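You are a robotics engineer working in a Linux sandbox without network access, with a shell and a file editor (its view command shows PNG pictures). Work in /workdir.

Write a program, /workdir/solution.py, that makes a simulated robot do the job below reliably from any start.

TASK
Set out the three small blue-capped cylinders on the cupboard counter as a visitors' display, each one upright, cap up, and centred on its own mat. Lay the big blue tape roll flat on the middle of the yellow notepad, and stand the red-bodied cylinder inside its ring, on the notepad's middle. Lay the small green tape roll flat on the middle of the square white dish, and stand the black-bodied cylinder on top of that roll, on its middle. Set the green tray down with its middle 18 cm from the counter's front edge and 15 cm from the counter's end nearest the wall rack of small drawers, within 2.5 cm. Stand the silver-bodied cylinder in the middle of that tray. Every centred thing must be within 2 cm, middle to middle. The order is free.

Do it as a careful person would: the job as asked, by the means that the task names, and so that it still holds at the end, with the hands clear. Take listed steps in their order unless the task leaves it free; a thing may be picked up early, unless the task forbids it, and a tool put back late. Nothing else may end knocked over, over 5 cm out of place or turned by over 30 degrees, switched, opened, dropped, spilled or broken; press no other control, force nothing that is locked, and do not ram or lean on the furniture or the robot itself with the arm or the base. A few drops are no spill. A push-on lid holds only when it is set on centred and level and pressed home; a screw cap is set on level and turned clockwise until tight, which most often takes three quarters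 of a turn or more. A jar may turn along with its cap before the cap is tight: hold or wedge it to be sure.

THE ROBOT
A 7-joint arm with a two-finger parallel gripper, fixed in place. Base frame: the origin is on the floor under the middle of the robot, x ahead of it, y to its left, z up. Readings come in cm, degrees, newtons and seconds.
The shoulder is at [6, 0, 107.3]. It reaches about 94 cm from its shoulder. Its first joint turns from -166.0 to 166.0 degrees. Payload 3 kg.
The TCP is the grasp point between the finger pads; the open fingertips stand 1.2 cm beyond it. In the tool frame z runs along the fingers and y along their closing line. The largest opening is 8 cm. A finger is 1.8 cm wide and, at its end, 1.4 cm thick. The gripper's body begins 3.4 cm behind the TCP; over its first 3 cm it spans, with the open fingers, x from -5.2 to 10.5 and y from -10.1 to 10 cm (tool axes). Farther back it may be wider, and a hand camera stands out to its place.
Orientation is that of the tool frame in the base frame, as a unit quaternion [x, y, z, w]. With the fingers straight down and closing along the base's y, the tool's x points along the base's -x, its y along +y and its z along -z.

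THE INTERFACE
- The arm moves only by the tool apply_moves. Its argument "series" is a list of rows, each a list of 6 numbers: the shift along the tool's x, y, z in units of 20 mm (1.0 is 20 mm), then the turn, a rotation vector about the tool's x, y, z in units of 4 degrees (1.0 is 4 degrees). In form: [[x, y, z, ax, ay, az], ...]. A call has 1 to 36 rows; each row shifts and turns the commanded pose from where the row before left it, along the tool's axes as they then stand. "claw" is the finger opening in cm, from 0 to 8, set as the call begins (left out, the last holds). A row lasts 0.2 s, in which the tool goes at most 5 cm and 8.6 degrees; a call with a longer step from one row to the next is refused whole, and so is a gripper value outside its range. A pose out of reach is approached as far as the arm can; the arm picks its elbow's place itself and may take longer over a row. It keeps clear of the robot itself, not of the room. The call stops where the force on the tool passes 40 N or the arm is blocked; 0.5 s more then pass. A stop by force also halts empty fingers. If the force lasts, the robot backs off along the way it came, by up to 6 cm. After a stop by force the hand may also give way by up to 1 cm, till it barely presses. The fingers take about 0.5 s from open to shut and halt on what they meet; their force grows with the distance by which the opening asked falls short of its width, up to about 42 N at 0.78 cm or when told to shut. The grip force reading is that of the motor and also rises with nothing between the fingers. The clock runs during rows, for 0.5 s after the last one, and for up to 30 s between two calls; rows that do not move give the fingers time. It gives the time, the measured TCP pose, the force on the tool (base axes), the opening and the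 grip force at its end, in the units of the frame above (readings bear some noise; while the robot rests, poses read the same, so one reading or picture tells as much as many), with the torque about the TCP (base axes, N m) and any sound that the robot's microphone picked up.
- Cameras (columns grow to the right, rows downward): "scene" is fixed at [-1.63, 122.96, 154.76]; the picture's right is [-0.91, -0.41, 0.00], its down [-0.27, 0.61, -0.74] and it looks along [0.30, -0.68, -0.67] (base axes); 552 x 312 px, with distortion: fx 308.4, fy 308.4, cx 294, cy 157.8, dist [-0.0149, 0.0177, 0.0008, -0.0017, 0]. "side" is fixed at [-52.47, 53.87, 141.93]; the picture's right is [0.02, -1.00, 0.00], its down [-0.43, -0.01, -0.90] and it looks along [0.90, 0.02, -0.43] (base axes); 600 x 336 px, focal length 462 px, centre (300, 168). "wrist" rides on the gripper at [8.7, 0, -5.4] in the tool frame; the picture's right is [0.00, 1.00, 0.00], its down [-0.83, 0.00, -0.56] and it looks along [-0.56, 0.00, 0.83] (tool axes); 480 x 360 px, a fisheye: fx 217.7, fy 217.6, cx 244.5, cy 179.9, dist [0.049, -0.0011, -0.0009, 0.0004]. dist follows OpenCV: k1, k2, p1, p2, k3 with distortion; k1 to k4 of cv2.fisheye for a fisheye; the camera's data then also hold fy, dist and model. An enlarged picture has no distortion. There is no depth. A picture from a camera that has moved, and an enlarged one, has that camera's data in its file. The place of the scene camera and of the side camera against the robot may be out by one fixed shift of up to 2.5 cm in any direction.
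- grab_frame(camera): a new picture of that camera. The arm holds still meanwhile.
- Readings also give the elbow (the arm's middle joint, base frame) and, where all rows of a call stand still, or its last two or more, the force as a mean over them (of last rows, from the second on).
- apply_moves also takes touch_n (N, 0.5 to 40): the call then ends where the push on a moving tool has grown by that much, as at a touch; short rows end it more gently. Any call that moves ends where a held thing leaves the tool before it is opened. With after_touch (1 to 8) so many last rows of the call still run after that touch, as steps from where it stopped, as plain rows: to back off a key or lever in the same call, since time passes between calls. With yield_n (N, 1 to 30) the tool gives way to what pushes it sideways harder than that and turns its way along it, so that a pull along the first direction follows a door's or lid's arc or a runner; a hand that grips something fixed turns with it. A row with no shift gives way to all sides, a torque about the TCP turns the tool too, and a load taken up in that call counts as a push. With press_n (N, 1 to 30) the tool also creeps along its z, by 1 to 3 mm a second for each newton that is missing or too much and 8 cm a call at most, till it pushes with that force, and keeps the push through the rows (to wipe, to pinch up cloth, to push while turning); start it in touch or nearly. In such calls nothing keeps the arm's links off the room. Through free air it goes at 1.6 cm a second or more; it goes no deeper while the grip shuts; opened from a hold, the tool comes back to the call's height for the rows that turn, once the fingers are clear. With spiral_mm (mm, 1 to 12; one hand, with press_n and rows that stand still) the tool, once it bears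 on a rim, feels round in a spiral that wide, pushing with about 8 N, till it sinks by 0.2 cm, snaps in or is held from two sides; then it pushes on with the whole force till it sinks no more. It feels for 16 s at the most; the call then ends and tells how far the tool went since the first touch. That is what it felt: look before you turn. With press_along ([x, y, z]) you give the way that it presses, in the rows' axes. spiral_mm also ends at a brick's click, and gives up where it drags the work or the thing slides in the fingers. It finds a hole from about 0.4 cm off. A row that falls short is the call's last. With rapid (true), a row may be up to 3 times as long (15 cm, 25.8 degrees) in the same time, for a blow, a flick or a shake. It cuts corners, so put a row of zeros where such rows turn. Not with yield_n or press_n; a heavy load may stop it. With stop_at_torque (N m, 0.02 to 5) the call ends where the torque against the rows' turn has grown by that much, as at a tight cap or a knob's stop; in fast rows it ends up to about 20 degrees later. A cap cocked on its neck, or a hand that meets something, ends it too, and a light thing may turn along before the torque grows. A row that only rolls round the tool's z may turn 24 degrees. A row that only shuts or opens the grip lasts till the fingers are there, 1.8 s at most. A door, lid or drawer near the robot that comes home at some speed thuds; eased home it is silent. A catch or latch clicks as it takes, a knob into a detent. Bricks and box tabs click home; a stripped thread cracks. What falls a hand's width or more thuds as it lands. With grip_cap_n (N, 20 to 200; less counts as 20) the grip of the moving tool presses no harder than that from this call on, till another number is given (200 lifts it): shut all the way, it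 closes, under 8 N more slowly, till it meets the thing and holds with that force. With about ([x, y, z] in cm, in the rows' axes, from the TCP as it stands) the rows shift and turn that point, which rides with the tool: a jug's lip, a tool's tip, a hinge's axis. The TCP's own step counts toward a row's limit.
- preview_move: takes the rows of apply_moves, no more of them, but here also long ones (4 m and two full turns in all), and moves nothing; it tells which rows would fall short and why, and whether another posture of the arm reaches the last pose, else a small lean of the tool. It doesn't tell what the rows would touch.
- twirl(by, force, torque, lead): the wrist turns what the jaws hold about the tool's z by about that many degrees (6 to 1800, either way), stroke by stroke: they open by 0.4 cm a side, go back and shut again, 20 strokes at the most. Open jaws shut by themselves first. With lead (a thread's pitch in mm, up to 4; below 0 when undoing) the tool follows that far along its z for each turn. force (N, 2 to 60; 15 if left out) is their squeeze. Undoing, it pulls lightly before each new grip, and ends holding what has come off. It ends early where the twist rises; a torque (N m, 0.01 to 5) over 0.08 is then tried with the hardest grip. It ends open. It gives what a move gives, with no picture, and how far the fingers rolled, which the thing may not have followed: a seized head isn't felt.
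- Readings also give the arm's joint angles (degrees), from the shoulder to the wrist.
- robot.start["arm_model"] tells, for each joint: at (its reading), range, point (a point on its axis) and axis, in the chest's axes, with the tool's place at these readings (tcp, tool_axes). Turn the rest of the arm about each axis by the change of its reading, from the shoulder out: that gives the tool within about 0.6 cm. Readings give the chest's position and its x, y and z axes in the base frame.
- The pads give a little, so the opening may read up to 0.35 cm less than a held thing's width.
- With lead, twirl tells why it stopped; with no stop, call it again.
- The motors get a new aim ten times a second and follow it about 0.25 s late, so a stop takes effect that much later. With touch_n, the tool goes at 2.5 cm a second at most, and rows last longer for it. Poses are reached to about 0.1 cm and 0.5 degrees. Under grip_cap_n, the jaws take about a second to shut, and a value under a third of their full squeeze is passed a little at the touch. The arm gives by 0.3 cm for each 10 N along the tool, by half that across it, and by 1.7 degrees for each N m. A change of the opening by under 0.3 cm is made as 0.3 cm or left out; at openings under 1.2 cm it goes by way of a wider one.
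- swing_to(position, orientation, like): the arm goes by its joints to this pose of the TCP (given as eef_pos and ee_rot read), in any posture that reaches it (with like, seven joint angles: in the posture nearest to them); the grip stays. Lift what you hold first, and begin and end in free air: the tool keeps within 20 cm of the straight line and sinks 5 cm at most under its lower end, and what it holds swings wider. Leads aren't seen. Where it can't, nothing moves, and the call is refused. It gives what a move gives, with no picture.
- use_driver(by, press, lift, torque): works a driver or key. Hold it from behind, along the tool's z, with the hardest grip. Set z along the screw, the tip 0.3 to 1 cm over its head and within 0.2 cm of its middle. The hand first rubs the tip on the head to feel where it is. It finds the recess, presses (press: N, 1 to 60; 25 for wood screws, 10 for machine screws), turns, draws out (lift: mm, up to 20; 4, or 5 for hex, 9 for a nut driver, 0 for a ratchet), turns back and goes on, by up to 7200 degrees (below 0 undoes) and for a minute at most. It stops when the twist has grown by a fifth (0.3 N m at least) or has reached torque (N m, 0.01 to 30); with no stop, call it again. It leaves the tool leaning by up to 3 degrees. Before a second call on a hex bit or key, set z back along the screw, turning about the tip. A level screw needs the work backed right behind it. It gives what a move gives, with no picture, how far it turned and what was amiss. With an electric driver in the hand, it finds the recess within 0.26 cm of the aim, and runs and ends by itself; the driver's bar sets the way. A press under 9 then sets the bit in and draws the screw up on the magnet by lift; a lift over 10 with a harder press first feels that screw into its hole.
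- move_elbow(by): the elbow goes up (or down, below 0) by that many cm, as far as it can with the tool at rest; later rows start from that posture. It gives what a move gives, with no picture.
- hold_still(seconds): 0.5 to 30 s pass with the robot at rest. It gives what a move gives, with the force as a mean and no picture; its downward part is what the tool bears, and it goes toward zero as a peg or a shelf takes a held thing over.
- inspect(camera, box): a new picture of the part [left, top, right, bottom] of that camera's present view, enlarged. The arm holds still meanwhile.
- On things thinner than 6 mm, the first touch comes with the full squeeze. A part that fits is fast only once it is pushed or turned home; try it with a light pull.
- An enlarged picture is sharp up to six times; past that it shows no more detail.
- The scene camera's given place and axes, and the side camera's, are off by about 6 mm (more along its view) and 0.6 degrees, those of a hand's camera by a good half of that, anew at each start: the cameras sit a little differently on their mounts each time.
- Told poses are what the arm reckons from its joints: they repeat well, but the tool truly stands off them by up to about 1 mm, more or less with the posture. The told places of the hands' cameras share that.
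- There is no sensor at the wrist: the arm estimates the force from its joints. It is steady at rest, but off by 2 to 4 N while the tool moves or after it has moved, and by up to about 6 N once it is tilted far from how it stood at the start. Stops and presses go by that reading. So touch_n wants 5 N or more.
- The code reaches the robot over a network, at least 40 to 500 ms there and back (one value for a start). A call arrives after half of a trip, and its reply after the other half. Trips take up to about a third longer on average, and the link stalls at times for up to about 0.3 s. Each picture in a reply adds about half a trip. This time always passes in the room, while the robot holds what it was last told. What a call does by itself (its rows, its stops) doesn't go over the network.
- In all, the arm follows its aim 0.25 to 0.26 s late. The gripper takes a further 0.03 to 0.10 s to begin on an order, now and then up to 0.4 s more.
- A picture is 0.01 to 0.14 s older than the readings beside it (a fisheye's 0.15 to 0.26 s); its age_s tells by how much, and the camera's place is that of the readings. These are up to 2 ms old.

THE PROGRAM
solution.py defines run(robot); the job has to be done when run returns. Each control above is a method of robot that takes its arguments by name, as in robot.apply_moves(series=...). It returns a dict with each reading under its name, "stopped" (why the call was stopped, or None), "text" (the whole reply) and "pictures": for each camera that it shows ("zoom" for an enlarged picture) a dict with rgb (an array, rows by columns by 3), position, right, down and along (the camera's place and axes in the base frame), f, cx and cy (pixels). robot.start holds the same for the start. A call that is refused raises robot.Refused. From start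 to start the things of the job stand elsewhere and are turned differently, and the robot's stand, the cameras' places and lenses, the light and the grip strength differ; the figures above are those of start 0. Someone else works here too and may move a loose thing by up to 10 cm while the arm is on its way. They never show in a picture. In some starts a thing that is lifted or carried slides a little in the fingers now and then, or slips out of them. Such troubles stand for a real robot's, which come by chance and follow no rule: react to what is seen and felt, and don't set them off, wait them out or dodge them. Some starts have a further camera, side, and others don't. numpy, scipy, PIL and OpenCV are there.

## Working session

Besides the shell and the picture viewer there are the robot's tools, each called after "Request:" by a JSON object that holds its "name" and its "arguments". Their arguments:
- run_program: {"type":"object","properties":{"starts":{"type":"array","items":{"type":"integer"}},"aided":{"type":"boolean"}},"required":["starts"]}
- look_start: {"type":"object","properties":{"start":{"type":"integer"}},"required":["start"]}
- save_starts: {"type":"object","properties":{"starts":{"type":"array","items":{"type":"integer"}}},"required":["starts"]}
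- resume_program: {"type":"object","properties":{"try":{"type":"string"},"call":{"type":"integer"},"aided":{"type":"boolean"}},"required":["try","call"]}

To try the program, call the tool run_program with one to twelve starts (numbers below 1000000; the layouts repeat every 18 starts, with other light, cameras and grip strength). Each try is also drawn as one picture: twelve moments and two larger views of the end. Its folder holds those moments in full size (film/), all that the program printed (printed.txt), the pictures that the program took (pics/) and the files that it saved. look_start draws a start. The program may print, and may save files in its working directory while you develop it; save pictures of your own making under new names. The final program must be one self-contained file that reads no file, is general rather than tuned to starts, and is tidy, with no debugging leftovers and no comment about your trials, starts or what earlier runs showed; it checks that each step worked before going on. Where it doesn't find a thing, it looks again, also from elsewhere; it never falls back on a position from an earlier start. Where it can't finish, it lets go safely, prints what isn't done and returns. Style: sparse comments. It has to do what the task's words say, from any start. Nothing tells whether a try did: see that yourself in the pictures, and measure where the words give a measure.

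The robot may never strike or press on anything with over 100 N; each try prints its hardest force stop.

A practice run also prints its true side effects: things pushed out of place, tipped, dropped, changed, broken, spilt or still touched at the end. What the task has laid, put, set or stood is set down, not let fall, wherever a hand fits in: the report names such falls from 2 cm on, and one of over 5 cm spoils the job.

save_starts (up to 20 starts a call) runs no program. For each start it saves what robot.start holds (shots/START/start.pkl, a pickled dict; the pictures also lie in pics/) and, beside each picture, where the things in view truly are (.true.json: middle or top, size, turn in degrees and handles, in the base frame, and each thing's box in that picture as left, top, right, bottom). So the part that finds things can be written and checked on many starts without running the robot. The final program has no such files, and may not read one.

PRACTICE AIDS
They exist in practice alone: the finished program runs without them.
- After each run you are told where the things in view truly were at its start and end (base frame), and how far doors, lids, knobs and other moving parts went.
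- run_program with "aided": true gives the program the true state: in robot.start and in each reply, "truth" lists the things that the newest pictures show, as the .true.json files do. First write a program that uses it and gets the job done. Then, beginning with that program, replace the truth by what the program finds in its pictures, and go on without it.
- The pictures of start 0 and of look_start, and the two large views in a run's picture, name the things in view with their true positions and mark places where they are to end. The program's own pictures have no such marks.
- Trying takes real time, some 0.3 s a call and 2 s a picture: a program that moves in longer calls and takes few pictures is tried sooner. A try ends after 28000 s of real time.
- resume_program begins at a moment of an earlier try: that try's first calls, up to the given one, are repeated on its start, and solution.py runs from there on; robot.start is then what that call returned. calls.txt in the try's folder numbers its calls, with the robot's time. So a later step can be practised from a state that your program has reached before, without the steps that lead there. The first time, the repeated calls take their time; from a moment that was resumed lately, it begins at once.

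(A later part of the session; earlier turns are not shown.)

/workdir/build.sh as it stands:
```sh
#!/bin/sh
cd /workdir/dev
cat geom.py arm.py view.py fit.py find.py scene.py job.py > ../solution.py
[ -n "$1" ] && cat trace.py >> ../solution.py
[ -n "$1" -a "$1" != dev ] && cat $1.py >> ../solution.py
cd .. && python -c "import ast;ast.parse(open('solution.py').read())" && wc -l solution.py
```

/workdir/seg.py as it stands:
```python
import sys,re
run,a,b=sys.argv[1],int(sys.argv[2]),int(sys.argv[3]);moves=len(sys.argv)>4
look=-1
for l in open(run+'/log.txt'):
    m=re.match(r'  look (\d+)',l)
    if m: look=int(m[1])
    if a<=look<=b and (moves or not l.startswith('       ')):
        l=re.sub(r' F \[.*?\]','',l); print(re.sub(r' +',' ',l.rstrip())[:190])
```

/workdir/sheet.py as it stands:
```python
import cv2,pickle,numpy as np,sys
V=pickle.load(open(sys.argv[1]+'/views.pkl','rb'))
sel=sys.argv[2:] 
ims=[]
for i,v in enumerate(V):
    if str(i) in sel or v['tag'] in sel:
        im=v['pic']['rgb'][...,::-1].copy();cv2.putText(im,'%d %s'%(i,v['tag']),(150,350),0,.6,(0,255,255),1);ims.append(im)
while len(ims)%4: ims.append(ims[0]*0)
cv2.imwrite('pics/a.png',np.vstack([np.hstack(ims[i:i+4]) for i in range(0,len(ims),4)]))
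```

Request:
{"name": "run_program", "arguments": {"starts": [118,120,121], "aided": true}}

```text
start 118: the program ran to its end; ended at 1461 s after 808 calls; force stops 0; side effects: none; picture: runs/020_start118/film.png
truly, at the start (base frame, cm): masking tape middle [7.8, 65.8, 90.7], turned -135.0 degrees; notepad middle [49.5, 70.7, 89.9], turned -45.0 degrees; finished large-bore cylinder middle [29.7, 52.3, 90.7], turned -135.0 degrees; insulating tape middle [37.7, 47.3, 90.4], turned 53.0 degrees; weighing dish top [12.3, 49.6, 89.8], turned -169.0 degrees; finished small-bore cylinder middle [21.9, 60.1, 90.7], turned -135.0 degrees; finished goods tray middle [63.0, 49.4, 90.2], turned -45.0 degrees; cupboard counter top [28.3, 56.6, 89.5], turned -135.0 degrees; finished large-bore cylinder middle [21.2, 45.3, 90.7], turned -135.0 degrees; finished goods tray top [63.0, 49.4, 89.8], turned -45.0 degrees; weighing dish middle [12.3, 49.6, 90.0], turned -169.0 degrees; sponge middle [-1.4, 76.4, 91.1]; cylinder cap middle [21.2, 45.3, 92.0], turned -135.0 degrees; cylinder cap middle [21.9, 60.1, 92.0], turned -135.0 degrees; cylinder cap middle [29.7, 52.3, 92.0], turned -135.0 degrees
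truly, at the end (base frame, cm): masking tape middle [48.6, 71.1, 91.5], turned -147.0 degrees; notepad middle [49.5, 70.7, 89.9], turned -45.0 degrees; finished large-bore cylinder middle [49.6, 70.7, 91.5], turned 34.0 degrees; insulating tape middle [12.3, 49.7, 90.7], turned 45.0 degrees; weighing dish top [12.3, 49.7, 89.8], turned -169.0 degrees; finished small-bore cylinder middle [12.4, 49.6, 92.9], turned -165.0 degrees; finished goods tray middle [47.8, 31.3, 90.2], turned -45.0 degrees; cupboard counter top [28.3, 56.6, 89.5], turned -135.0 degrees; finished large-bore cylinder middle [48.2, 31.3, 91.0], turned -151.0 degrees; finished goods tray top [47.8, 31.3, 89.8], turned -45.0 degrees; cylinder cap middle [48.2, 31.3, 92.3], turned -151.0 degrees; large piston middle [48.3, 31.3, 91.3], turned 153.0 degrees; batch card middle [32.0, 39.0, 89.7], its own corners [[24.8, 40.7, 89.5], [33.9, 31.8, 89.5], [39.2, 37.3, 89.5], [30.1, 46.1, 89.5]], 100% lying open; cylinder cap middle [12.4, 49.6, 94.2], turned -162.0 degrees; weighing dish middle [12.3, 49.7, 90.0], turned -169.0 degrees
truly, parts that move: bolts drawer slides from 0 (shut) to 105 (open) mm: 0 at the start, 0 to 0 on the way, 0 at the end; rework drawer slides from 0 (shut) to 105 (open) mm: 0 at the start, 0 to 0 on the way, 0 at the end; pistons drawer slides from 0 (shut) to 105 (open) mm: 0 at the start, 0 to 0 on the way, 0 at the end; springs drawer slides from 0 (shut) to 105 (open) mm: 0 at the start, 0 to 0 on the way, 0 at the end
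Trying again: the green tape roll slipped out of the fingers.
Trying again: test drop of roll.
Trying again: the green tape roll is no longer where it was.
Trying again: the green tray slipped out of the fingers.
Trying again: test drop of tray.
Trying again: the green tray is no longer where it was.
Trying again: test drop of red.
Trying again: the blue tape roll slipped out of the fingers.
Trying again: the blue tape roll slipped out of the fingers.
Trying again: test drop of ring.
Trying again: the green tray slipped out of the fingers.
Trying again: test drop of black.
Trying again: the black cylinder slipped out of the fingers.
Trying again: test drop of black.
Trying again: the black cylinder was not found.
Trying again: test drop of silver.
Trying again: the arm stopped: it fell short.
The display is set out.

start 120: the program ran to its end; ended at 937 s after 568 calls; force stops 0; side effects: none; picture: runs/020_start120/film.png
truly, at the start (base frame, cm): masking tape middle [4.2, 55.2, 90.7], turned -135.0 degrees; notepad middle [42.4, 58.9, 89.9], turned 128.0 degrees; finished large-bore cylinder middle [26.2, 41.7, 90.7], turned -135.0 degrees; insulating tape middle [37.6, 17.8, 90.4], turned -74.0 degrees; weighing dish top [6.3, 40.8, 89.8], turned -145.0 degrees; finished small-bore cylinder middle [18.4, 49.5, 90.7], turned -135.0 degrees; finished goods tray middle [58.8, 39.4, 90.2], turned -45.0 degrees; cupboard counter top [24.7, 46.0, 89.5], turned -135.0 degrees; finished large-bore cylinder middle [17.7, 34.6, 90.7], turned -135.0 degrees; finished goods tray top [58.8, 39.4, 89.8], turned -45.0 degrees; cylinder cap middle [18.4, 49.5, 92.0], turned -135.0 degrees; cylinder cap middle [17.7, 34.6, 92.0], turned -135.0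 degrees; weighing dish middle [6.3, 40.8, 90.0], turned -145.0 degrees; cylinder cap middle [26.2, 41.7, 92.0], turned -135.0 degrees; sponge middle [-4.9, 65.8, 91.1]; batch card middle [28.3, 28.3, 89.7], its own corners [[21.1, 30.1, 89.5], [30.1, 21.1, 89.5], [35.5, 26.5, 89.5], [26.5, 35.5, 89.5]], 100% lying open
truly, at the end (base frame, cm): masking tape middle [41.7, 59.3, 91.5], turned -156.0 degrees; notepad middle [42.4, 58.9, 89.9], turned 128.0 degrees; finished large-bore cylinder middle [42.5, 58.8, 91.5], turned 49.0 degrees; insulating tape middle [6.2, 40.9, 90.7], turned 169.0 degrees; weighing dish top [6.3, 40.8, 89.8], turned -145.0 degrees; finished small-bore cylinder middle [6.3, 40.7, 92.9], turned -135.0 degrees; finished goods tray middle [44.6, 21.2, 90.2], turned -45.0 degrees; cupboard counter top [24.7, 46.0, 89.5], turned -135.0 degrees; finished large-bore cylinder middle [45.0, 21.1, 91.0], turned -144.0 degrees; finished goods tray top [44.6, 21.2, 89.8], turned -45.0 degrees; cylinder cap middle [45.0, 21.1, 92.3], turned -144.0 degrees; large piston middle [45.0, 21.1, 91.3], turned 160.0 degrees; batch card middle [28.3, 28.3, 89.7], its own corners [[21.1, 30.1, 89.5], [30.1, 21.1, 89.5], [35.5, 26.5, 89.5], [26.5, 35.5, 89.5]], 100% lying open; bolts drawer middle [65.7, 50.5, 114.1], slid to 0.0 (shut 0.0, open 10.5); rework drawer middle [72.3, 43.9, 114.1], slid to 0.0 (shut 0.0, open 10.5); pistons drawer middle [59.0, 57.2, 114.1], slid to 0.0 (shut 0.0, open 10.5)
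truly, parts that move: bolts drawer slides from 0 (shut) to 105 (open) mm: 0 at the start, 0 to 0 on the way, 0 at the end; rework drawer slides from 0 (shut) to 105 (open) mm: 0 at the start, 0 to 0 on the way, 0 at the end; pistons drawer slides from 0 (shut) to 105 (open) mm: 0 at the start, 0 to 0 on the way, 0 at the end; springs drawer slides from 0 (shut) to 105 (open) mm: 0 at the start, 0 to 0 on the way, 0 at the end
Trying again: test drop of roll.
Trying again: the green tape roll is no longer where it was.
Trying again: test drop of tray.
Trying again: the green tray is no longer where it was.
Trying again: the green tray is no longer where it was.
Trying again: test drop of red.
Trying again: test drop of ring.
Trying again: the blue tape roll slipped out of the fingers.
Trying again: test drop of black.
Trying again: test drop of black.
Trying again: the green tray is no longer where it was.
Trying again: the silver cylinder slipped out of the fingers.
Trying again: test drop of silver.
The display is set out.

start 121: the program ran to its end; ended at 1052 s after 634 calls; force stops 0; side effects: none; picture: runs/020_start121/film.png
truly, at the start (base frame, cm): masking tape middle [5.7, 55.8, 90.7], turned -155.0 degrees; notepad middle [49.5, 63.6, 89.9], turned -45.0 degrees; finished large-bore cylinder middle [29.7, 45.3, 90.7], turned -135.0 degrees; insulating tape middle [38.7, 40.6, 90.4], turned 39.0 degrees; weighing dish top [16.5, 44.3, 89.8], turned 51.0 degrees; finished small-bore cylinder middle [21.9, 53.0, 90.7], turned -135.0 degrees; finished goods tray middle [62.4, 40.0, 90.2], turned -45.0 degrees; cupboard counter top [28.3, 49.5, 89.5], turned -135.0 degrees; finished large-bore cylinder middle [21.2, 38.2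, 90.7], turned -135.0 degrees; finished goods tray top [62.4, 40.0, 89.8], turned -45.0 degrees; cylinder cap middle [29.7, 45.3, 92.0], turned -135.0 degrees; cylinder cap middle [21.9, 53.0, 92.0], turned -135.0 degrees; small piston middle [21.9, 53.0, 91.0], turned -165.0 degrees; cylinder cap middle [21.2, 38.2, 92.0], turned -135.0 degrees; large piston middle [21.2, 38.2, 91.0], turned 165.0 degrees; weighing dish middle [16.5, 44.3, 90.0], turned 51.0 degrees
truly, at the end (base frame, cm): masking tape middle [48.6, 64.3, 91.5], turned 171.0 degrees; notepad middle [49.5, 63.6, 89.9], turned -45.0 degrees; finished large-bore cylinder middle [49.5, 63.7, 91.5], turned -146.0 degrees; insulating tape middle [16.5, 44.3, 90.7], turned 35.0 degrees; weighing dish top [16.5, 44.2, 89.8], turned 52.0 degrees; finished small-bore cylinder middle [16.6, 44.3, 92.9], turned -169.0 degrees; finished goods tray middle [48.0, 24.6, 90.2], turned -45.0 degrees; cupboard counter top [28.3, 49.5, 89.5], turned -135.0 degrees; finished large-bore cylinder middle [48.2, 24.5, 91.0], turned -142.0 degrees; finished goods tray top [48.0, 24.6, 89.8], turned -45.0 degrees; cylinder cap middle [48.2, 24.5, 92.3], turned -142.0 degrees; large piston middle [48.2, 24.5, 91.3], turned 165.0 degrees; batch card middle [31.8, 31.6, 89.7], its own corners [[24.6, 33.4, 89.5], [33.7, 24.5, 89.5], [39.0, 29.9, 89.5], [30.0, 38.8, 89.5]], 100% lying open; cylinder cap middle [16.6, 44.3, 94.2], turned -169.0 degrees; weighing dish middle [16.5, 44.2, 90.0], turned 52.0 degrees; bolts drawer middle [69.2, 54.1, 114.1], slid to 0.0 (shut 0.0, open 10.5)
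truly, parts that move: bolts drawer slides from 0 (shut) to 105 (open) mm: 0 at the start, 0 to 0 on the way, 0 at the end; pistons drawer slides from 0 (shut) to 105 (open) mm: 0 at the start, 0 to 0 on the way, 0 at the end; rework drawer slides from 0 (shut) to 105 (open) mm: 0 at the start, 0 to 0 on the way, 0 at the end; springs drawer slides from 0 (shut) to 105 (open) mm: 0 at the start, 0 to 0 on the way, 0 at the end
Trying again: test drop of roll.
Trying again: test drop of tray.
Trying again: the green tray is no longer where it was.
Trying again: test drop of red.
Trying again: there is no room to set the red cylinder down.
Trying again: test drop of ring.
Trying again: test drop of black.
Trying again: test drop of black.
Trying again: the green tape roll is no longer where it was.
Trying again: test drop of silver.
The display is set out.
```

```bash
cd /workdir && ./build.sh dev && ls runs/020_start121 && head -c 600 runs/020_start121/printed.txt; ls *.py
```

```text
1679 solution.py
calls.txt
film
film.png
log.txt
pics
printed.txt
solution.py
views.pkl
Trying again: test drop of roll.
Trying again: test drop of tray.
Trying again: the green tray is no longer where it was.
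Trying again: test drop of red.
Trying again: there is no room to set the red cylinder down.
Trying again: test drop of ring.
Trying again: test drop of black.
Trying again: test drop of black.
Trying again: the green tape roll is no longer where it was.
Trying again: test drop of silver.
The display is set out.
cframe.py
collect_views.py
colstat.py
devlib.py
ed.py
hand.py
replay.py
seg.py
sheet.py
simlib.py
solution.py
summ.py
t_b.py
t_bias.py
t_cal.py
t_clut.py
t_dish.py
t_edge.py
t_find.py
t_lie.py
t_plan.py
t_ref.py
t_tip.py
tools_truth.py
tri.py
```

Request:
{"name": "run_program", "arguments": {"starts": [300,301,302,303,304,305,306,307,308]}}

```text
start 300: the program ran to its end; ended at 332 s after 199 calls; force stops 0; side effects: none; picture: runs/021_start300/film.png
truly, at the start (base frame, cm): masking tape middle [4.2, 55.2, 90.7], turned -135.0 degrees; notepad middle [42.4, 58.9, 89.9], turned 128.0 degrees; finished large-bore cylinder middle [26.2, 41.7, 90.7], turned -135.0 degrees; insulating tape middle [37.6, 17.8, 90.4], turned -74.0 degrees; weighing dish top [6.3, 40.8, 89.8], turned -145.0 degrees; finished small-bore cylinder middle [18.4, 49.5, 90.7], turned -135.0 degrees; finished goods tray middle [58.8, 39.4, 90.2], turned -45.0 degrees; cupboard counter top [24.7, 46.0, 89.5], turned -135.0 degrees; finished large-bore cylinder middle [17.7, 34.6, 90.7], turned -135.0 degrees; finished goods tray top [58.8, 39.4, 89.8], turned -45.0 degrees; cylinder cap middle [26.2, 41.7, 92.0], turned -135.0 degrees; large piston middle [26.2, 41.7, 91.0], turned -135.0 degrees; batch card middle [28.3, 28.3, 89.7], its own corners [[21.1, 30.1, 89.5], [30.1, 21.1, 89.5], [35.5, 26.5, 89.5], [26.5, 35.5, 89.5]], 100% lying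 open; cylinder cap middle [17.7, 34.6, 92.0], turned -135.0 degrees; large piston middle [17.7, 34.6, 91.0], turned 165.0 degrees; cylinder cap middle [18.4, 49.5, 92.0], turned -135.0 degrees
truly, at the end (base frame, cm): masking tape middle [41.8, 59.8, 91.5], turned -154.0 degrees; notepad middle [42.4, 58.9, 89.9], turned 128.0 degrees; finished large-bore cylinder middle [42.6, 59.1, 91.5], turned -141.0 degrees; insulating tape middle [6.2, 40.8, 90.7], turned -64.0 degrees; weighing dish top [6.3, 40.9, 89.8], turned -145.0 degrees; finished small-bore cylinder middle [6.3, 40.8, 92.9], turned -136.0 degrees; finished goods tray middle [44.8, 21.1, 90.2], turned -45.0 degrees; cupboard counter top [24.7, 46.0, 89.5], turned -135.0 degrees; finished large-bore cylinder middle [44.8, 20.9, 91.0], turned -133.0 degrees; finished goods tray top [44.8, 21.1, 89.8], turned -45.0 degrees; cylinder cap middle [44.8, 20.9, 92.3], turned -133.0 degrees; large piston middle [44.8, 21.0, 91.3], turned 168.0 degrees; batch card middle [28.3, 28.3, 89.7], its own corners [[21.1, 30.1, 89.5], [30.1, 21.1, 89.5], [35.5, 26.5, 89.5], [26.5, 35.5, 89.5]], 100% lying open; bolts drawer middle [65.7, 50.5, 114.1], slid to 0.0 (shut 0.0, open 10.5); rework drawer middle [72.3, 43.9, 114.1], slid to 0.0 (shut 0.0, open 10.5); pistons drawer middle [59.0, 57.2, 114.1], slid to 0.0 (shut 0.0, open 10.5)
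truly, parts that move: bolts drawer slides from 0 (shut) to 105 (open) mm: 0 at the start, 0 to 0 on the way, 0 at the end; rework drawer slides from 0 (shut) to 105 (open) mm: 0 at the start, 0 to 0 on the way, 0 at the end; pistons drawer slides from 0 (shut) to 105 (open) mm: 0 at the start, 0 to 0 on the way, 0 at the end; springs drawer slides from 0 (shut) to 105 (open) mm: 0 at the start, 0 to 0 on the way, 0 at the end
The display is set out.

start 301: the program ran to its end; ended at 348 s after 201 calls; force stops 0; side effects: none; picture: runs/021_start301/film.png
truly, at the start (base frame, cm): masking tape middle [5.7, 55.8, 90.7], turned -155.0 degrees; notepad middle [49.5, 63.6, 89.9], turned -45.0 degrees; finished large-bore cylinder middle [29.7, 45.3, 90.7], turned -135.0 degrees; insulating tape middle [38.7, 40.6, 90.4], turned 39.0 degrees; weighing dish top [16.5, 44.3, 89.8], turned 51.0 degrees; finished small-bore cylinder middle [21.9, 53.0, 90.7], turned -135.0 degrees; finished goods tray middle [62.4, 40.0, 90.2], turned -45.0 degrees; cupboard counter top [28.3, 49.5, 89.5], turned -135.0 degrees; finished large-bore cylinder middle [21.2, 38.2, 90.7], turned -135.0 degrees; finished goods tray top [62.4, 40.0, 89.8], turned -45.0 degrees; cylinder cap middle [21.2, 38.2, 92.0], turned -135.0 degrees; weighing dish middle [16.5, 44.3, 90.0], turned 51.0 degrees; cylinder cap middle [21.9, 53.0, 92.0], turned -135.0 degrees; cylinder cap middle [29.7, 45.3, 92.0], turned -135.0 degrees; batch card middle [31.8, 31.8, 89.7], its own corners [[24.6, 33.6, 89.5], [33.6, 24.7, 89.5], [39.0, 30.0, 89.5], [30.0, 39.0, 89.5]], 100% lying open; sponge middle [-1.4, 69.3, 91.1]
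truly, at the end (base frame, cm): masking tape middle [48.7, 64.3, 91.5], turned -9.0 degrees; notepad middle [49.5, 63.6, 89.9], turned -45.0 degrees; finished large-bore cylinder middle [49.5, 63.7, 91.5], turned 38.0 degrees; insulating tape middle [16.6, 44.3, 90.7], turned 34.0 degrees; weighing dish top [16.6, 44.3, 89.8], turned 51.0 degrees; finished small-bore cylinder middle [16.5, 44.3, 92.9], turned -132.0 degrees; finished goods tray middle [48.1, 24.6, 90.2], turned -45.0 degrees; cupboard counter top [28.3, 49.5, 89.5], turned -135.0 degrees; finished large-bore cylinder middle [48.2, 24.4, 91.0], turned -128.0 degrees; finished goods tray top [48.1, 24.6, 89.8], turned -45.0 degrees; cylinder cap middle [48.2, 24.4, 92.3], turned -128.0 degrees; large piston middle [48.1, 24.3, 91.3], turned 172.0 degrees; batch card middle [31.8, 31.8, 89.7], its own corners [[24.6, 33.6, 89.5], [33.6, 24.7, 89.5], [39.0, 30.0, 89.5], [30.0, 39.0, 89.5]], 100% lying open; cylinder cap middle [16.5, 44.3, 94.2], turned -132.0 degrees; weighing dish middle [16.6, 44.3, 90.0], turned 51.0 degrees; bolts drawer middle [69.2, 54.1, 114.1], slid to 0.0 (shut 0.0, open 10.5)
truly, parts that move: bolts drawer slides from 0 (shut) to 105 (open) mm: 0 at the start, 0 to 0 on the way, 0 at the end; pistons drawer slides from 0 (shut) to 105 (open) mm: 0 at the start, 0 to 0 on the way, 0 at the end; rework drawer slides from 0 (shut) to 105 (open) mm: 0 at the start, 0 to 0 on the way, 0 at the end; springs drawer slides from 0 (shut) to 105 (open) mm: 0 at the start, 0 to 0 on the way, 0 at the end
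The display is set out.

start 302: the program ran to its end; ended at 339 s after 206 calls; force stops 0; side effects: none; picture: runs/021_start302/film.png
truly, at the start (base frame, cm): masking tape middle [44.6, 40.7, 90.7], turned 82.0 degrees; notepad middle [80.0, 15.0, 89.9], turned -90.0 degrees; finished large-bore cylinder middle [53.0, 16.0, 90.7], turned 180.0 degrees; insulating tape middle [44.6, -11.6, 90.4], turned 117.0 degrees; weighing dish top [37.1, 24.9, 89.8], turned -81.0 degrees; finished small-bore cylinder middle [53.0, 27.0, 90.7], turned -180.0 degrees; finished goods tray middle [74.6, -8.9, 90.2], turned -90.0 degrees; cupboard counter top [55.0, 20.0, 89.5], turned -180.0 degrees; finished large-bore cylinder middle [42.0, 17.0, 90.7], turned -180.0 degrees; finished goods tray top [74.6, -8.9, 89.8], turned -90.0 degrees; cylinder cap middle [42.0, 17.0, 92.0], turned 180.0 degrees; batch card middle [45.0, 5.0, 89.7], its own corners [[41.2, 11.3, 89.5], [41.2, -1.3, 89.5], [48.8, -1.3, 89.5], [48.8, 11.3, 89.5]], 100% lying open; cylinder cap middle [53.0, 16.0, 92.0], turned 180.0 degrees; weighing dish middle [37.1, 24.9, 90.0], turned -81.0 degrees; cylinder cap middle [53.0, 27.0, 92.0], turned 180.0 degrees
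truly, at the end (base frame, cm): masking tape middle [79.7, 16.1, 91.5], turned -133.0 degrees; notepad middle [80.0, 15.0, 89.9], turned -90.0 degrees; finished large-bore cylinder middle [80.0, 14.9, 91.5], turned -9.0 degrees; insulating tape middle [37.2, 25.0, 90.7], turned 116.0 degrees; weighing dish top [37.1, 24.9, 89.8], turned -81.0 degrees; finished small-bore cylinder middle [51.6, -11.4, 91.0], turned -179.0 degrees; finished goods tray middle [51.6, -11.4, 90.2], turned -89.0 degrees; cupboard counter top [55.0, 20.0, 89.5], turned -180.0 degrees; finished large-bore cylinder middle [37.1, 24.8, 92.9], turned 163.0 degrees; finished goods tray top [51.6, -11.4, 89.8], turned -89.0 degrees; cylinder cap middle [51.6, -11.4, 92.3], turned -179.0 degrees; small piston middle [51.5, -11.4, 91.3], turned 151.0 degrees; batch card middle [45.0, 5.0, 89.7], its own corners [[41.2, 11.3, 89.5], [41.2, -1.3, 89.5], [48.8, -1.3, 89.5], [48.8, 11.3, 89.5]], 100% lying open; cylinder cap middle [37.1, 24.8, 94.2], turned 163.0 degrees; weighing dish middle [37.1, 24.9, 90.0], turned -81.0 degrees; bolts drawer middle [87.2, -5.7, 114.1], slid to 0.0 (shut 0.0, open 10.5)
truly, parts that move: bolts drawer slides from 0 (shut) to 105 (open) mm: 0 at the start, 0 to 0 on the way, 0 at the end; rework drawer slides from 0 (shut) to 105 (open) mm: 0 at the start, 0 to 0 on the way, 0 at the end; pistons drawer slides from 0 (shut) to 105 (open) mm: 0 at the start, 0 to 0 on the way, 0 at the end; springs drawer slides from 0 (shut) to 105 (open) mm: 0 at the start, 0 to 0 on the way, 0 at the end
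The display is set out.

start 303: the program ran to its end; ended at 326 s after 200 calls; force stops 0; side effects: none; picture: runs/021_start303/film.png
truly, at the start (base frame, cm): masking tape middle [0.7, 65.8, 90.7], turned -135.0 degrees; notepad middle [42.4, 70.7, 89.9], turned -45.0 degrees; finished large-bore cylinder middle [22.6, 52.3, 90.7], turned -135.0 degrees; insulating tape middle [40.9, 32.0, 90.4], turned 102.0 degrees; weighing dish top [8.9, 54.0, 89.8], turned 150.0 degrees; finished small-bore cylinder middle [14.8, 60.1, 90.7], turned -135.0 degrees; finished goods tray middle [54.9, 49.9, 90.2], turned -45.0 degrees; cupboard counter top [21.2, 56.6, 89.5], turned -135.0 degrees; finished large-bore cylinder middle [14.1, 45.3, 90.7], turned -135.0 degrees; finished goods tray top [54.9, 49.9, 89.8], turned -45.0 degrees; cylinder cap middle [22.6, 52.3, 92.0], turned -135.0 degrees; large piston middle [22.6, 52.3, 91.0], turned -135.0 degrees; cylinder cap middle [14.1, 45.3, 92.0], turned -135.0 degrees; batch card middle [24.7, 38.9, 89.7], its own corners [[17.6, 40.7, 89.5], [26.5, 31.7, 89.5], [31.9, 37.1, 89.5], [22.9, 46.1, 89.5]], 100% lying open; large piston middle [14.1, 45.3, 91.0], turned 165.0 degrees; cylinder cap middle [14.8, 60.1, 92.0], turned -135.0 degrees
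truly, at the end (base frame, cm): masking tape middle [41.4, 71.3, 91.5], turned -168.0 degrees; notepad middle [42.4, 70.7, 89.9], turned -45.0 degrees; finished large-bore cylinder middle [42.5, 70.7, 91.5], turned 21.0 degrees; insulating tape middle [8.9, 54.1, 90.7], turned 102.0 degrees; weighing dish top [8.9, 54.1, 89.8], turned 150.0 degrees; finished small-bore cylinder middle [8.9, 54.1, 92.9], turned -130.0 degrees; finished goods tray middle [41.2, 31.8, 90.2], turned -45.0 degrees; cupboard counter top [21.2, 56.6, 89.5], turned -135.0 degrees; finished large-bore cylinder middle [41.3, 31.5, 91.0], turned -143.0 degrees; finished goods tray top [41.2, 31.8, 89.8], turned -45.0 degrees; cylinder cap middle [41.3, 31.5, 92.3], turned -143.0 degrees; large piston middle [41.3, 31.4, 91.3], turned 156.0 degrees; batch card middle [24.7, 38.9, 89.7], its own corners [[17.6, 40.7, 89.5], [26.5, 31.7, 89.5], [31.9, 37.1, 89.5], [22.9, 46.1, 89.5]], 100% lying open; cylinder cap middle [8.9, 54.1, 94.2], turned -130.0 degrees; bolts drawer middle [62.1, 61.1, 114.1], slid to 0.0 (shut 0.0, open 10.5); weighing dish middle [8.9, 54.1, 90.0], turned 150.0 degrees
truly, parts that move: rework drawer slides from 0 (shut) to 105 (open) mm: 0 at the start, 0 to 0 on the way, 0 at the end; bolts drawer slides from 0 (shut) to 105 (open) mm: 0 at the start, 0 to 0 on the way, 0 at the end; pistons drawer slides from 0 (shut) to 105 (open) mm: 0 at the start, 0 to 0 on the way, 0 at the end; springs drawer slides from 0 (shut) to 105 (open) mm: 0 at the start, 0 to 0 on the way, 0 at the end
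The display is set out.

start 304: the program ran to its end; ended at 362 s after 207 calls; force stops 0; side effects: none; picture: runs/021_start304/film.png
truly, at the start (base frame, cm): masking tape middle [33.4, 44.1, 90.7], turned 176.0 degrees; notepad middle [75.0, 20.0, 89.9], turned -90.0 degrees; finished large-bore cylinder middle [48.0, 21.0, 90.7], turned 180.0 degrees; insulating tape middle [39.5, -6.1, 90.4], turned 63.0 degrees; weighing dish top [34.7, 31.4, 89.8], turned -34.0 degrees; finished small-bore cylinder middle [48.0, 32.0, 90.7], turned 180.0 degrees; finished goods tray middle [68.2, -2.6, 90.2], turned -90.0 degrees; cupboard counter top [50.0, 25.0, 89.5], turned 180.0 degrees; finished large-bore cylinder middle [37.0, 22.0, 90.7], turned 180.0 degrees; finished goods tray top [68.2, -2.6, 89.8], turned -90.0 degrees; cylinder cap middle [37.0, 22.0, 92.0], turned 180.0 degrees; weighing dish middle [34.7, 31.4, 90.0], turned -34.0 degrees; cylinder cap middle [48.0, 21.0, 92.0], turned 180.0 degrees; batch card middle [40.0, 10.0, 89.7], its own corners [[36.2, 16.3, 89.5], [36.2, 3.6, 89.5], [43.8, 3.6, 89.5], [43.8, 16.3, 89.5]], 100% lying open; cylinder cap middle [48.0, 32.0, 92.0], turned 180.0 degrees
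truly, at the end (base frame, cm): masking tape middle [74.9, 21.1, 91.5], turned 144.0 degrees; notepad middle [75.0, 20.0, 89.9], turned -90.0 degrees; finished large-bore cylinder middle [75.0, 20.1, 91.5], turned -12.0 degrees; insulating tape middle [34.8, 31.5, 90.7], turned 61.0 degrees; weighing dish top [34.8, 31.4, 89.8], turned -34.0 degrees; finished small-bore cylinder middle [34.8, 31.5, 92.9], turned 175.0 degrees; finished goods tray middle [47.1, -6.7, 90.2], turned -90.0 degrees; cupboard counter top [50.0, 25.0, 89.5], turned 180.0 degrees; finished large-bore cylinder middle [47.1, -7.0, 91.0], turned -180.0 degrees; finished goods tray top [47.1, -6.7, 89.8], turned -90.0 degrees; cylinder cap middle [47.1, -7.0, 92.3], turned -180.0 degrees; large piston middle [47.1, -7.0, 91.3], turned 120.0 degrees; batch card middle [40.0, 10.0, 89.7], its own corners [[36.2, 16.3, 89.5], [36.2, 3.6, 89.5], [43.8, 3.6, 89.5], [43.8, 16.3, 89.5]], 100% lying open; bolts drawer middle [82.2, -0.7, 114.1], slid to 0.0 (shut 0.0, open 10.5); rework drawer middle [82.2, -10.1, 114.1], slid to 0.0 (shut 0.0, open 10.5); pistons drawer middle [82.2, 8.7, 114.1], slid to 0.0 (shut 0.0, open 10.5)
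truly, parts that move: bolts drawer slides from 0 (shut) to 105 (open) mm: 0 at the start, 0 to 0 on the way, 0 at the end; rework drawer slides from 0 (shut) to 105 (open) mm: 0 at the start, 0 to 0 on the way, 0 at the end; pistons drawer slides from 0 (shut) to 105 (open) mm: 0 at the start, 0 to 0 on the way, 0 at the end; springs drawer slides from 0 (shut) to 105 (open) mm: 0 at the start, 0 to 0 on the way, 0 at the end
Trying again: the green tray slipped out of the fingers.
Trying again: the blue tape roll is no longer where it was.
The display is set out.

start 305: the program ran to its end; ended at 336 s after 198 calls; force stops 0; side effects: none; picture: runs/021_start305/film.png
truly, at the start (base frame, cm): masking tape middle [7.8, 65.8, 90.7], turned -135.0 degrees; notepad middle [49.5, 70.7, 89.9], turned -45.0 degrees; finished large-bore cylinder middle [29.7, 52.3, 90.7], turned -135.0 degrees; insulating tape middle [40.4, 30.3, 90.4], turned 19.0 degrees; weighing dish top [12.4, 51.1, 89.8], turned 91.0 degrees; finished small-bore cylinder middle [21.9, 60.1, 90.7], turned -135.0 degrees; finished goods tray middle [59.0, 48.9, 90.2], turned -45.0 degrees; cupboard counter top [28.3, 56.6, 89.5], turned -135.0 degrees; finished large-bore cylinder middle [21.2, 45.3, 90.7], turned -135.0 degrees; finished goods tray top [59.0, 48.9, 89.8], turned -45.0 degrees; batch card middle [31.8, 38.9, 89.7], its own corners [[24.6, 40.7, 89.5], [33.6, 31.7, 89.5], [39.0, 37.1, 89.5], [30.0, 46.1, 89.5]], 100% lying open; cylinder cap middle [29.7, 52.3, 92.0], turned -135.0 degrees; cylinder cap middle [21.2, 45.3, 92.0], turned -135.0 degrees; large piston middle [29.7, 52.3, 91.0], turned -135.0 degrees; large piston middle [21.2,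 45.3, 91.0], turned 165.0 degrees; cylinder cap middle [21.9, 60.1, 92.0], turned -135.0 degrees
truly, at the end (base frame, cm): masking tape middle [48.5, 71.2, 91.5], turned -150.0 degrees; notepad middle [49.5, 70.7, 89.9], turned -45.0 degrees; finished large-bore cylinder middle [49.5, 70.8, 91.5], turned 37.0 degrees; insulating tape middle [12.3, 51.2, 90.7], turned 16.0 degrees; weighing dish top [12.4, 51.1, 89.8], turned 91.0 degrees; finished small-bore cylinder middle [12.3, 51.3, 92.9], turned -143.0 degrees; finished goods tray middle [48.0, 31.7, 90.2], turned -45.0 degrees; cupboard counter top [28.3, 56.6, 89.5], turned -135.0 degrees; finished large-bore cylinder middle [48.2, 31.4, 91.0], turned -132.0 degrees; finished goods tray top [48.0, 31.7, 89.8], turned -45.0 degrees; cylinder cap middle [48.2, 31.4, 92.3], turned -132.0 degrees; large piston middle [48.2, 31.5, 91.3], turned 168.0 degrees; batch card middle [31.8, 38.9, 89.7], its own corners [[24.6, 40.7, 89.5], [33.6, 31.7, 89.5], [39.0, 37.1, 89.5], [30.0, 46.1, 89.5]], 100% lying open; cylinder cap middle [12.3, 51.3, 94.2], turned -143.0 degrees; weighing dish middle [12.4, 51.1, 90.0], turned 91.0 degrees
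truly, parts that move: bolts drawer slides from 0 (shut) to 105 (open) mm: 0 at the start, 0 to 0 on the way, 0 at the end; rework drawer slides from 0 (shut) to 105 (open) mm: 0 at the start, 0 to 0 on the way, 0 at the end; pistons drawer slides from 0 (shut) to 105 (open) mm: 0 at the start, 0 to 0 on the way, 0 at the end; springs drawer slides from 0 (shut) to 105 (open) mm: 0 at the start, 0 to 0 on the way, 0 at the end
The display is set out.

start 306: the program ran to its end; ended at 404 s after 245 calls; force stops 0; side effects: none; picture: runs/021_start306/film.png
truly, at the start (base frame, cm): masking tape middle [11.3, 62.2, 90.7], turned -135.0 degrees; notepad middle [53.0, 67.2, 89.9], turned -45.0 degrees; finished large-bore cylinder middle [33.2, 48.8, 90.7], turned -135.0 degrees; insulating tape middle [48.0, 27.4, 90.4], turned 141.0 degrees; weighing dish top [15.8, 47.6, 89.8], turned 108.0 degrees; finished small-bore cylinder middle [25.5, 56.6, 90.7], turned -135.0 degrees; finished goods tray middle [66.6, 44.5, 90.2], turned -45.0 degrees; cupboard counter top [31.8, 53.0, 89.5], turned -135.0 degrees; finished large-bore cylinder middle [24.7, 41.7, 90.7], turned -135.0 degrees; finished goods tray top [66.6, 44.5, 89.8], turned -45.0 degrees; batch card middle [35.4, 35.4, 89.7], its own corners [[28.2, 37.2, 89.5], [37.2, 28.2, 89.5], [42.5, 33.6, 89.5], [33.6, 42.5, 89.5]], 100% lying open; cylinder cap middle [24.7, 41.7, 92.0], turned -135.0 degrees; large piston middle [24.7, 41.7, 91.0], turned 165.0 degrees; cylinder cap middle [33.2, 48.8, 92.0], turned -135.0 degrees; weighing dish middle [15.8, 47.6, 90.0], turned 108.0 degrees
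truly, at the end (base frame, cm): masking tape middle [52.1, 67.6, 91.5], turned -145.0 degrees; notepad middle [53.0, 67.2, 89.9], turned -45.0 degrees; finished large-bore cylinder middle [53.1, 67.2, 91.5], turned 44.0 degrees; insulating tape middle [15.8, 47.7, 90.7], turned 138.0 degrees; weighing dish top [15.8, 47.7, 89.8], turned 108.0 degrees; finished small-bore cylinder middle [15.8, 47.6, 92.9], turned -142.0 degrees; finished goods tray middle [51.6, 28.1, 90.2], turned -45.0 degrees; cupboard counter top [31.8, 53.0, 89.5], turned -135.0 degrees; finished large-bore cylinder middle [51.8, 27.9, 91.0], turned -147.0 degrees; finished goods tray top [51.6, 28.1, 89.8], turned -45.0 degrees; cylinder cap middle [51.8, 27.9, 92.3], turned -147.0 degrees; large piston middle [51.8, 27.8, 91.3], turned 153.0 degrees; batch card middle [35.4, 35.4, 89.7], its own corners [[28.2, 37.2, 89.5], [37.2, 28.2, 89.5], [42.5, 33.6, 89.5], [33.6, 42.5, 89.5]], 100% lying open; cylinder cap middle [15.8, 47.6, 94.2], turned -142.0 degrees; weighing dish middle [15.8, 47.7, 90.0], turned 108.0 degrees
truly, parts that move: bolts drawer slides from 0 (shut) to 105 (open) mm: 0 at the start, 0 to 0 on the way, 0 at the end; rework drawer slides from 0 (shut) to 105 (open) mm: 0 at the start, 0 to 0 on the way, 0 at the end; pistons drawer slides from 0 (shut) to 105 (open) mm: 0 at the start, 0 to 0 on the way, 0 at the end; springs drawer slides from 0 (shut) to 105 (open) mm: 0 at the start, 0 to 0 on the way, 0 at the end
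Trying again: the green tray slipped out of the fingers.
Trying again: the silver cylinder slipped out of the fingers.
The display is set out.

start 307: the program ran to its end; ended at 351 s after 199 calls; force stops 0; side effects: none; picture: runs/021_start307/film.png
truly, at the start (base frame, cm): masking tape middle [-0.1, 57.9, 90.7], turned -57.0 degrees; notepad middle [46.0, 67.2, 89.9], turned -45.0 degrees; finished large-bore cylinder middle [26.2, 48.8, 90.7], turned -135.0 degrees; insulating tape middle [41.3, 26.0, 90.4], turned -117.0 degrees; weighing dish top [9.9, 49.5, 89.8], turned -135.0 degrees; finished small-bore cylinder middle [18.4, 56.6, 90.7], turned -135.0 degrees; finished goods tray middle [57.3, 44.5, 90.2], turned -45.0 degrees; cupboard counter top [24.7, 53.0, 89.5], turned -135.0 degrees; finished large-bore cylinder middle [17.7, 41.7, 90.7], turned -135.0 degrees; finished goods tray top [57.3, 44.5, 89.8], turned -45.0 degrees; cylinder cap middle [17.7, 41.7, 92.0], turned -135.0 degrees; weighing dish middle [9.9, 49.5, 90.0], turned -135.0 degrees; cylinder cap middle [26.2, 48.8, 92.0], turned -135.0 degrees; cylinder cap middle [18.4, 56.6, 92.0], turned -135.0 degrees; batch card middle [28.3, 35.4, 89.7], its own corners [[21.1, 37.2, 89.5], [30.1, 28.2, 89.5], [35.5, 33.6, 89.5], [26.5, 42.5, 89.5]], 100% lying open
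truly, at the end (base frame, cm): masking tape middle [45.1, 67.8, 91.5], turned -94.0 degrees; notepad middle [46.0, 67.2, 89.9], turned -45.0 degrees; finished large-bore cylinder middle [46.0, 67.2, 91.5], turned 37.0 degrees; insulating tape middle [9.9, 49.6, 90.7], turned -128.0 degrees; weighing dish top [9.9, 49.5, 89.8], turned -135.0 degrees; finished small-bore cylinder middle [10.0, 49.6, 92.9], turned -142.0 degrees; finished goods tray middle [44.6, 28.2, 90.2], turned -45.0 degrees; cupboard counter top [24.7, 53.0, 89.5], turned -135.0 degrees; finished large-bore cylinder middle [44.8, 28.0, 91.0], turned -129.0 degrees; finished goods tray top [44.6, 28.2, 89.8], turned -45.0 degrees; cylinder cap middle [44.8, 28.0, 92.3], turned -129.0 degrees; large piston middle [44.8, 28.0, 91.3], turned 171.0 degrees; batch card middle [28.3, 35.4, 89.7], its own corners [[21.1, 37.2, 89.5], [30.1, 28.2, 89.5], [35.5, 33.6, 89.5], [26.5, 42.5, 89.5]], 100% lying open; cylinder cap middle [10.0, 49.6, 94.2], turned -142.0 degrees; bolts drawer middle [65.7, 57.6, 114.1], slid to 0.0 (shut 0.0, open 10.5); rework drawer middle [72.3, 51.0, 114.1], slid to 0.0 (shut 0.0, open 10.5)
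truly, parts that move: rework drawer slides from 0 (shut) to 105 (open) mm: 0 at the start, 0 to 0 on the way, 0 at the end; bolts drawer slides from 0 (shut) to 105 (open) mm: 0 at the start, 0 to 0 on the way, 0 at the end; pistons drawer slides from 0 (shut) to 105 (open) mm: 0 at the start, 0 to 0 on the way, 0 at the end; springs drawer slides from 0 (shut) to 105 (open) mm: 0 at the start, 0 to 0 on the way, 0 at the end
The display is set out.

start 308: the program ran to its end; ended at 377 s after 239 calls; force stops 0; side effects: none; picture: runs/021_start308/film.png
truly, at the start (base frame, cm): masking tape middle [0.7, 58.7, 90.7], turned -135.0 degrees; notepad middle [39.2, 64.0, 89.9], turned -40.0 degrees; finished large-bore cylinder middle [22.6, 45.3, 90.7], turned -135.0 degrees; insulating tape middle [32.4, 39.9, 90.4], turned -132.0 degrees; weighing dish top [3.4, 43.7, 89.8], turned 126.0 degrees; finished small-bore cylinder middle [14.8, 53.0, 90.7], turned -135.0 degrees; finished goods tray middle [53.6, 43.1, 90.2], turned -45.0 degrees; cupboard counter top [21.2, 49.5, 89.5], turned -135.0 degrees; finished large-bore cylinder middle [14.1, 38.2, 90.7], turned -135.0 degrees; finished goods tray top [53.6, 43.1, 89.8], turned -45.0 degrees; cylinder cap middle [22.6, 45.3, 92.0], turned -135.0 degrees; batch card middle [24.7, 31.8, 89.7], its own corners [[17.6, 33.6, 89.5], [26.5, 24.6, 89.5], [31.9, 30.0, 89.5], [22.9, 39.0, 89.5]], 100% lying open; large piston middle [22.6, 45.3, 91.0], turned -135.0 degrees; cylinder cap middle [14.1, 38.2, 92.0], turned -135.0 degrees; large piston middle [14.1, 38.2, 91.0], turned 165.0 degrees; cylinder cap middle [14.8, 53.0, 92.0], turned -135.0 degrees
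truly, at the end (base frame, cm): masking tape middle [38.4, 64.6, 91.5], turned -153.0 degrees; notepad middle [39.2, 64.0, 89.9], turned -40.0 degrees; finished large-bore cylinder middle [39.3, 64.1, 91.5], turned 23.0 degrees; insulating tape middle [3.3, 43.8, 90.7], turned -127.0 degrees; weighing dish top [3.4, 43.8, 89.8], turned 126.0 degrees; finished small-bore cylinder middle [3.3, 43.6, 92.9], turned -128.0 degrees; finished goods tray middle [41.1, 24.7, 90.2], turned -45.0 degrees; cupboard counter top [21.2, 49.5, 89.5], turned -135.0 degrees; finished large-bore cylinder middle [41.2, 24.5, 91.0], turned -133.0 degrees; finished goods tray top [41.1, 24.7, 89.8], turned -45.0 degrees; cylinder cap middle [41.2, 24.5, 92.3], turned -133.0 degrees; large piston middle [41.2, 24.4, 91.3], turned 167.0 degrees; batch card middle [24.7, 31.8, 89.7], its own corners [[17.6, 33.6, 89.5], [26.5, 24.6, 89.5], [31.9, 30.0, 89.5], [22.9, 39.0, 89.5]], 100% lying open; bolts drawer middle [62.1, 54.1, 114.1], slid to 0.0 (shut 0.0, open 10.5); rework drawer middle [68.8, 47.4, 114.1], slid to 0.0 (shut 0.0, open 10.5); pistons drawer middle [55.5, 60.7, 114.1], slid to 0.0 (shut 0.0, open 10.5)
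truly, parts that move: bolts drawer slides from 0 (shut) to 105 (open) mm: 0 at the start, 0 to 0 on the way, 0 at the end; rework drawer slides from 0 (shut) to 105 (open) mm: 0 at the start, 0 to 0 on the way, 0 at the end; pistons drawer slides from 0 (shut) to 105 (open) mm: 0 at the start, 0 to 0 on the way, 0 at the end; springs drawer slides from 0 (shut) to 105 (open) mm: 0 at the start, 0 to 0 on the way, 0 at the end
Trying again: the arm stopped: stopped in row 6: the held thing left the tool; the commanded pose is now the measured one.
Could not put it aside: the green tape roll slipped out of the fingers.
Trying again: the black cylinder slipped out of the fingers.
The display is set out.
```

```bash
cd /workdir && python summ.py 'runs/021*'; python seg.py runs/021_start302 0 8 | cut -c1-330; python sheet.py runs/021_start302 0 1 2 5
```

```text
021_start300 looks 47 t 329.2 | sw sw sw sw sw sw sw S z89.52 L91.8 D62.4 roll=0.08 tray=0.73 silver=0.09 red=0.37 ring=1.06 black=0.19 I CPU 9.9
021_start301 looks 47 t 345.8 | sw sw sw sw sw sw sw S z89.61 L91.6 D62.4 roll=0.05 tray=0.81 silver=0.15 red=0.09 ring=1.11 sw black=0.06 I CPU 10.2
021_start302 looks 49 t 336.1 | sw sw sw sw sw sw sw S z89.52 L92.0 D62.4 @9 LOSE roll roll=0.18 tray=0.69 silver=0.03 red=0.19 ring=1.34 sw black=0.24 I CPU 10.2
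021_start303 looks 46 t 323.5 | sw sw sw sw sw sw S z89.58 L91.5 D62.4 roll=0.09 tray=0.85 silver=0.24 red=0.13 ring=1.20 sw black=0.16 I CPU 8.9
021_start304 looks 50 t 359.6 | sw sw sw sw sw sw sw S z89.55 L91.8 D62.4 roll=0.15 @18<the green tray slipped out of the fingers.> silver=0.23 red=0.18 @33 LOSE ring @33<the blue tape roll is no longer where it was.> ring=1.17 black=0.09 I CPU 11.0
021_start305 looks 46 t 332.9 | sw sw sw sw sw sw sw S z89.60 L91.9 D62.4 roll=0.21 tray=0.72 silver=0.32 red=0.23 sw ring=1.05 black=0.07 I CPU 8.7
021_start306 looks 59 t 400.7 | sw sw sw sw sw sw sw S z89.55 L91.7 D62.4 @13 LOSE roll roll=0.11 @21<the green tray slipped out of the fingers.> tray=0.71 @30<the silver cylinder slipped out of the fingers.> silver=0.23 red=0.05 sw ring=1.10 black=0.23 I CPU 12.1
021_start307 looks 46 t 348.4 | sw sw sw sw sw sw sw S z89.53 L91.9 D62.4 @10 dish moved 1.4 roll=0.14 tray=0.74 silver=0.25 red=0.20 sw ring=1.11 black=0.22 I CPU 9.0
021_start308 looks 56 t 374.3 | sw sw sw sw sw sw S z89.63 L91.8 D62.4 @9 LOSE roll @11<the arm stopped: stopped in row 6: the held thing left the t> @11<Could not put it aside: the green tape roll slipped out of t> roll=0.14 tray=0.79 silver=0.26 red=0.12 ring=1.09 @45<the black cylinder slipped out of the fingers.> sw black=0.26 I CPU 12.1
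 look 0 t 5.2
 look 1 t 9.3
 look 2 t 14.1
 fit pad [79.18 15.86 88.8 ] -> [79.96 15.8 88.8 ] shown 1.00 agree 0.70 spread 0.08 misfit 1.12
 search pad True [79.96 15.8 88.8 ]
 search tray True [74.32 -8.03 88.8 ]
 fit ring [44.08 41.26 88.8 ] -> [44.46 41.97 88.8 ] shown 1.00 agree 0.81 spread 0.06 misfit 0.98
 search ring True [44.46 41.97 88.8 ]
 search roll True [ 44.32 -10.83 88.8 ]
 fit red [41.68 17.66 88.8 ] -> [41.73 17.81 88.8 ] shown 1.00 agree 0.68 spread 0.05 misfit 1.10
 search red True [52.85 16.82 88.8 ]
 fit black [41.68 17.66 88.8 ] -> [41.73 17.81 88.8 ] shown 1.00 agree 0.68 spread 0.05 misfit 1.10
 fit black [41.68 36.86 88.8 ] -> [40.99 35.65 91.3 ] shown 1.00 agree 0.33 spread 0.11 misfit 1.30
 fit black [56.88 33.26 88.8 ] -> [57.04 33.19 88.8 ] shown 1.00 agree 0.35 spread 0.12 misfit 1.04
 fit black [57.28 60.06 88.8 ] -> [57.15 60.49 88.8 ] shown 1.00 agree 0.59 spread 0.15 misfit 0.99
 search black False
 fit silver [41.68 17.66 88.8 ] -> [41.73 17.81 88.8 ] shown 1.00 agree 0.68 spread 0.05 misfit 1.10
 search silver True [52.62 27.7 88.8 ]
 look 3 t 19.6
 look 4 t 23.9
 look 5 t 30.8
 look 6 t 35.4
 search dish False
 search black True [ 8.57 42.85 -0. ]
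SURVEY z 89.52 [-0.26 0.42 -0.22 0.15 -0.32 -0.56] corner [ 33.58 -25.78 89.52] ang 0.4 L 92.0 D 62.4 rack [53.7 24.65 21.8 ] {'pad': array([46.57, 40.66, 0. ]), 'tray': array([41.08, 16.86,
 look 7 t 42.1
 fit dish [ 3.64 50.99 0. ] -> [ 4.37 50.94 0. ] shown 1.00 agree 0.33 spread 0.04 misfit 1.73
 search dish True [ 3.77 50.77 0. ]
PLAN roll [11.12 14.28 -0. ] -> [ 3.77 50.77 0.3 ] grip [0. 0. 2.1] yaw 58 open 8.0
 look 8 t 50.1
```

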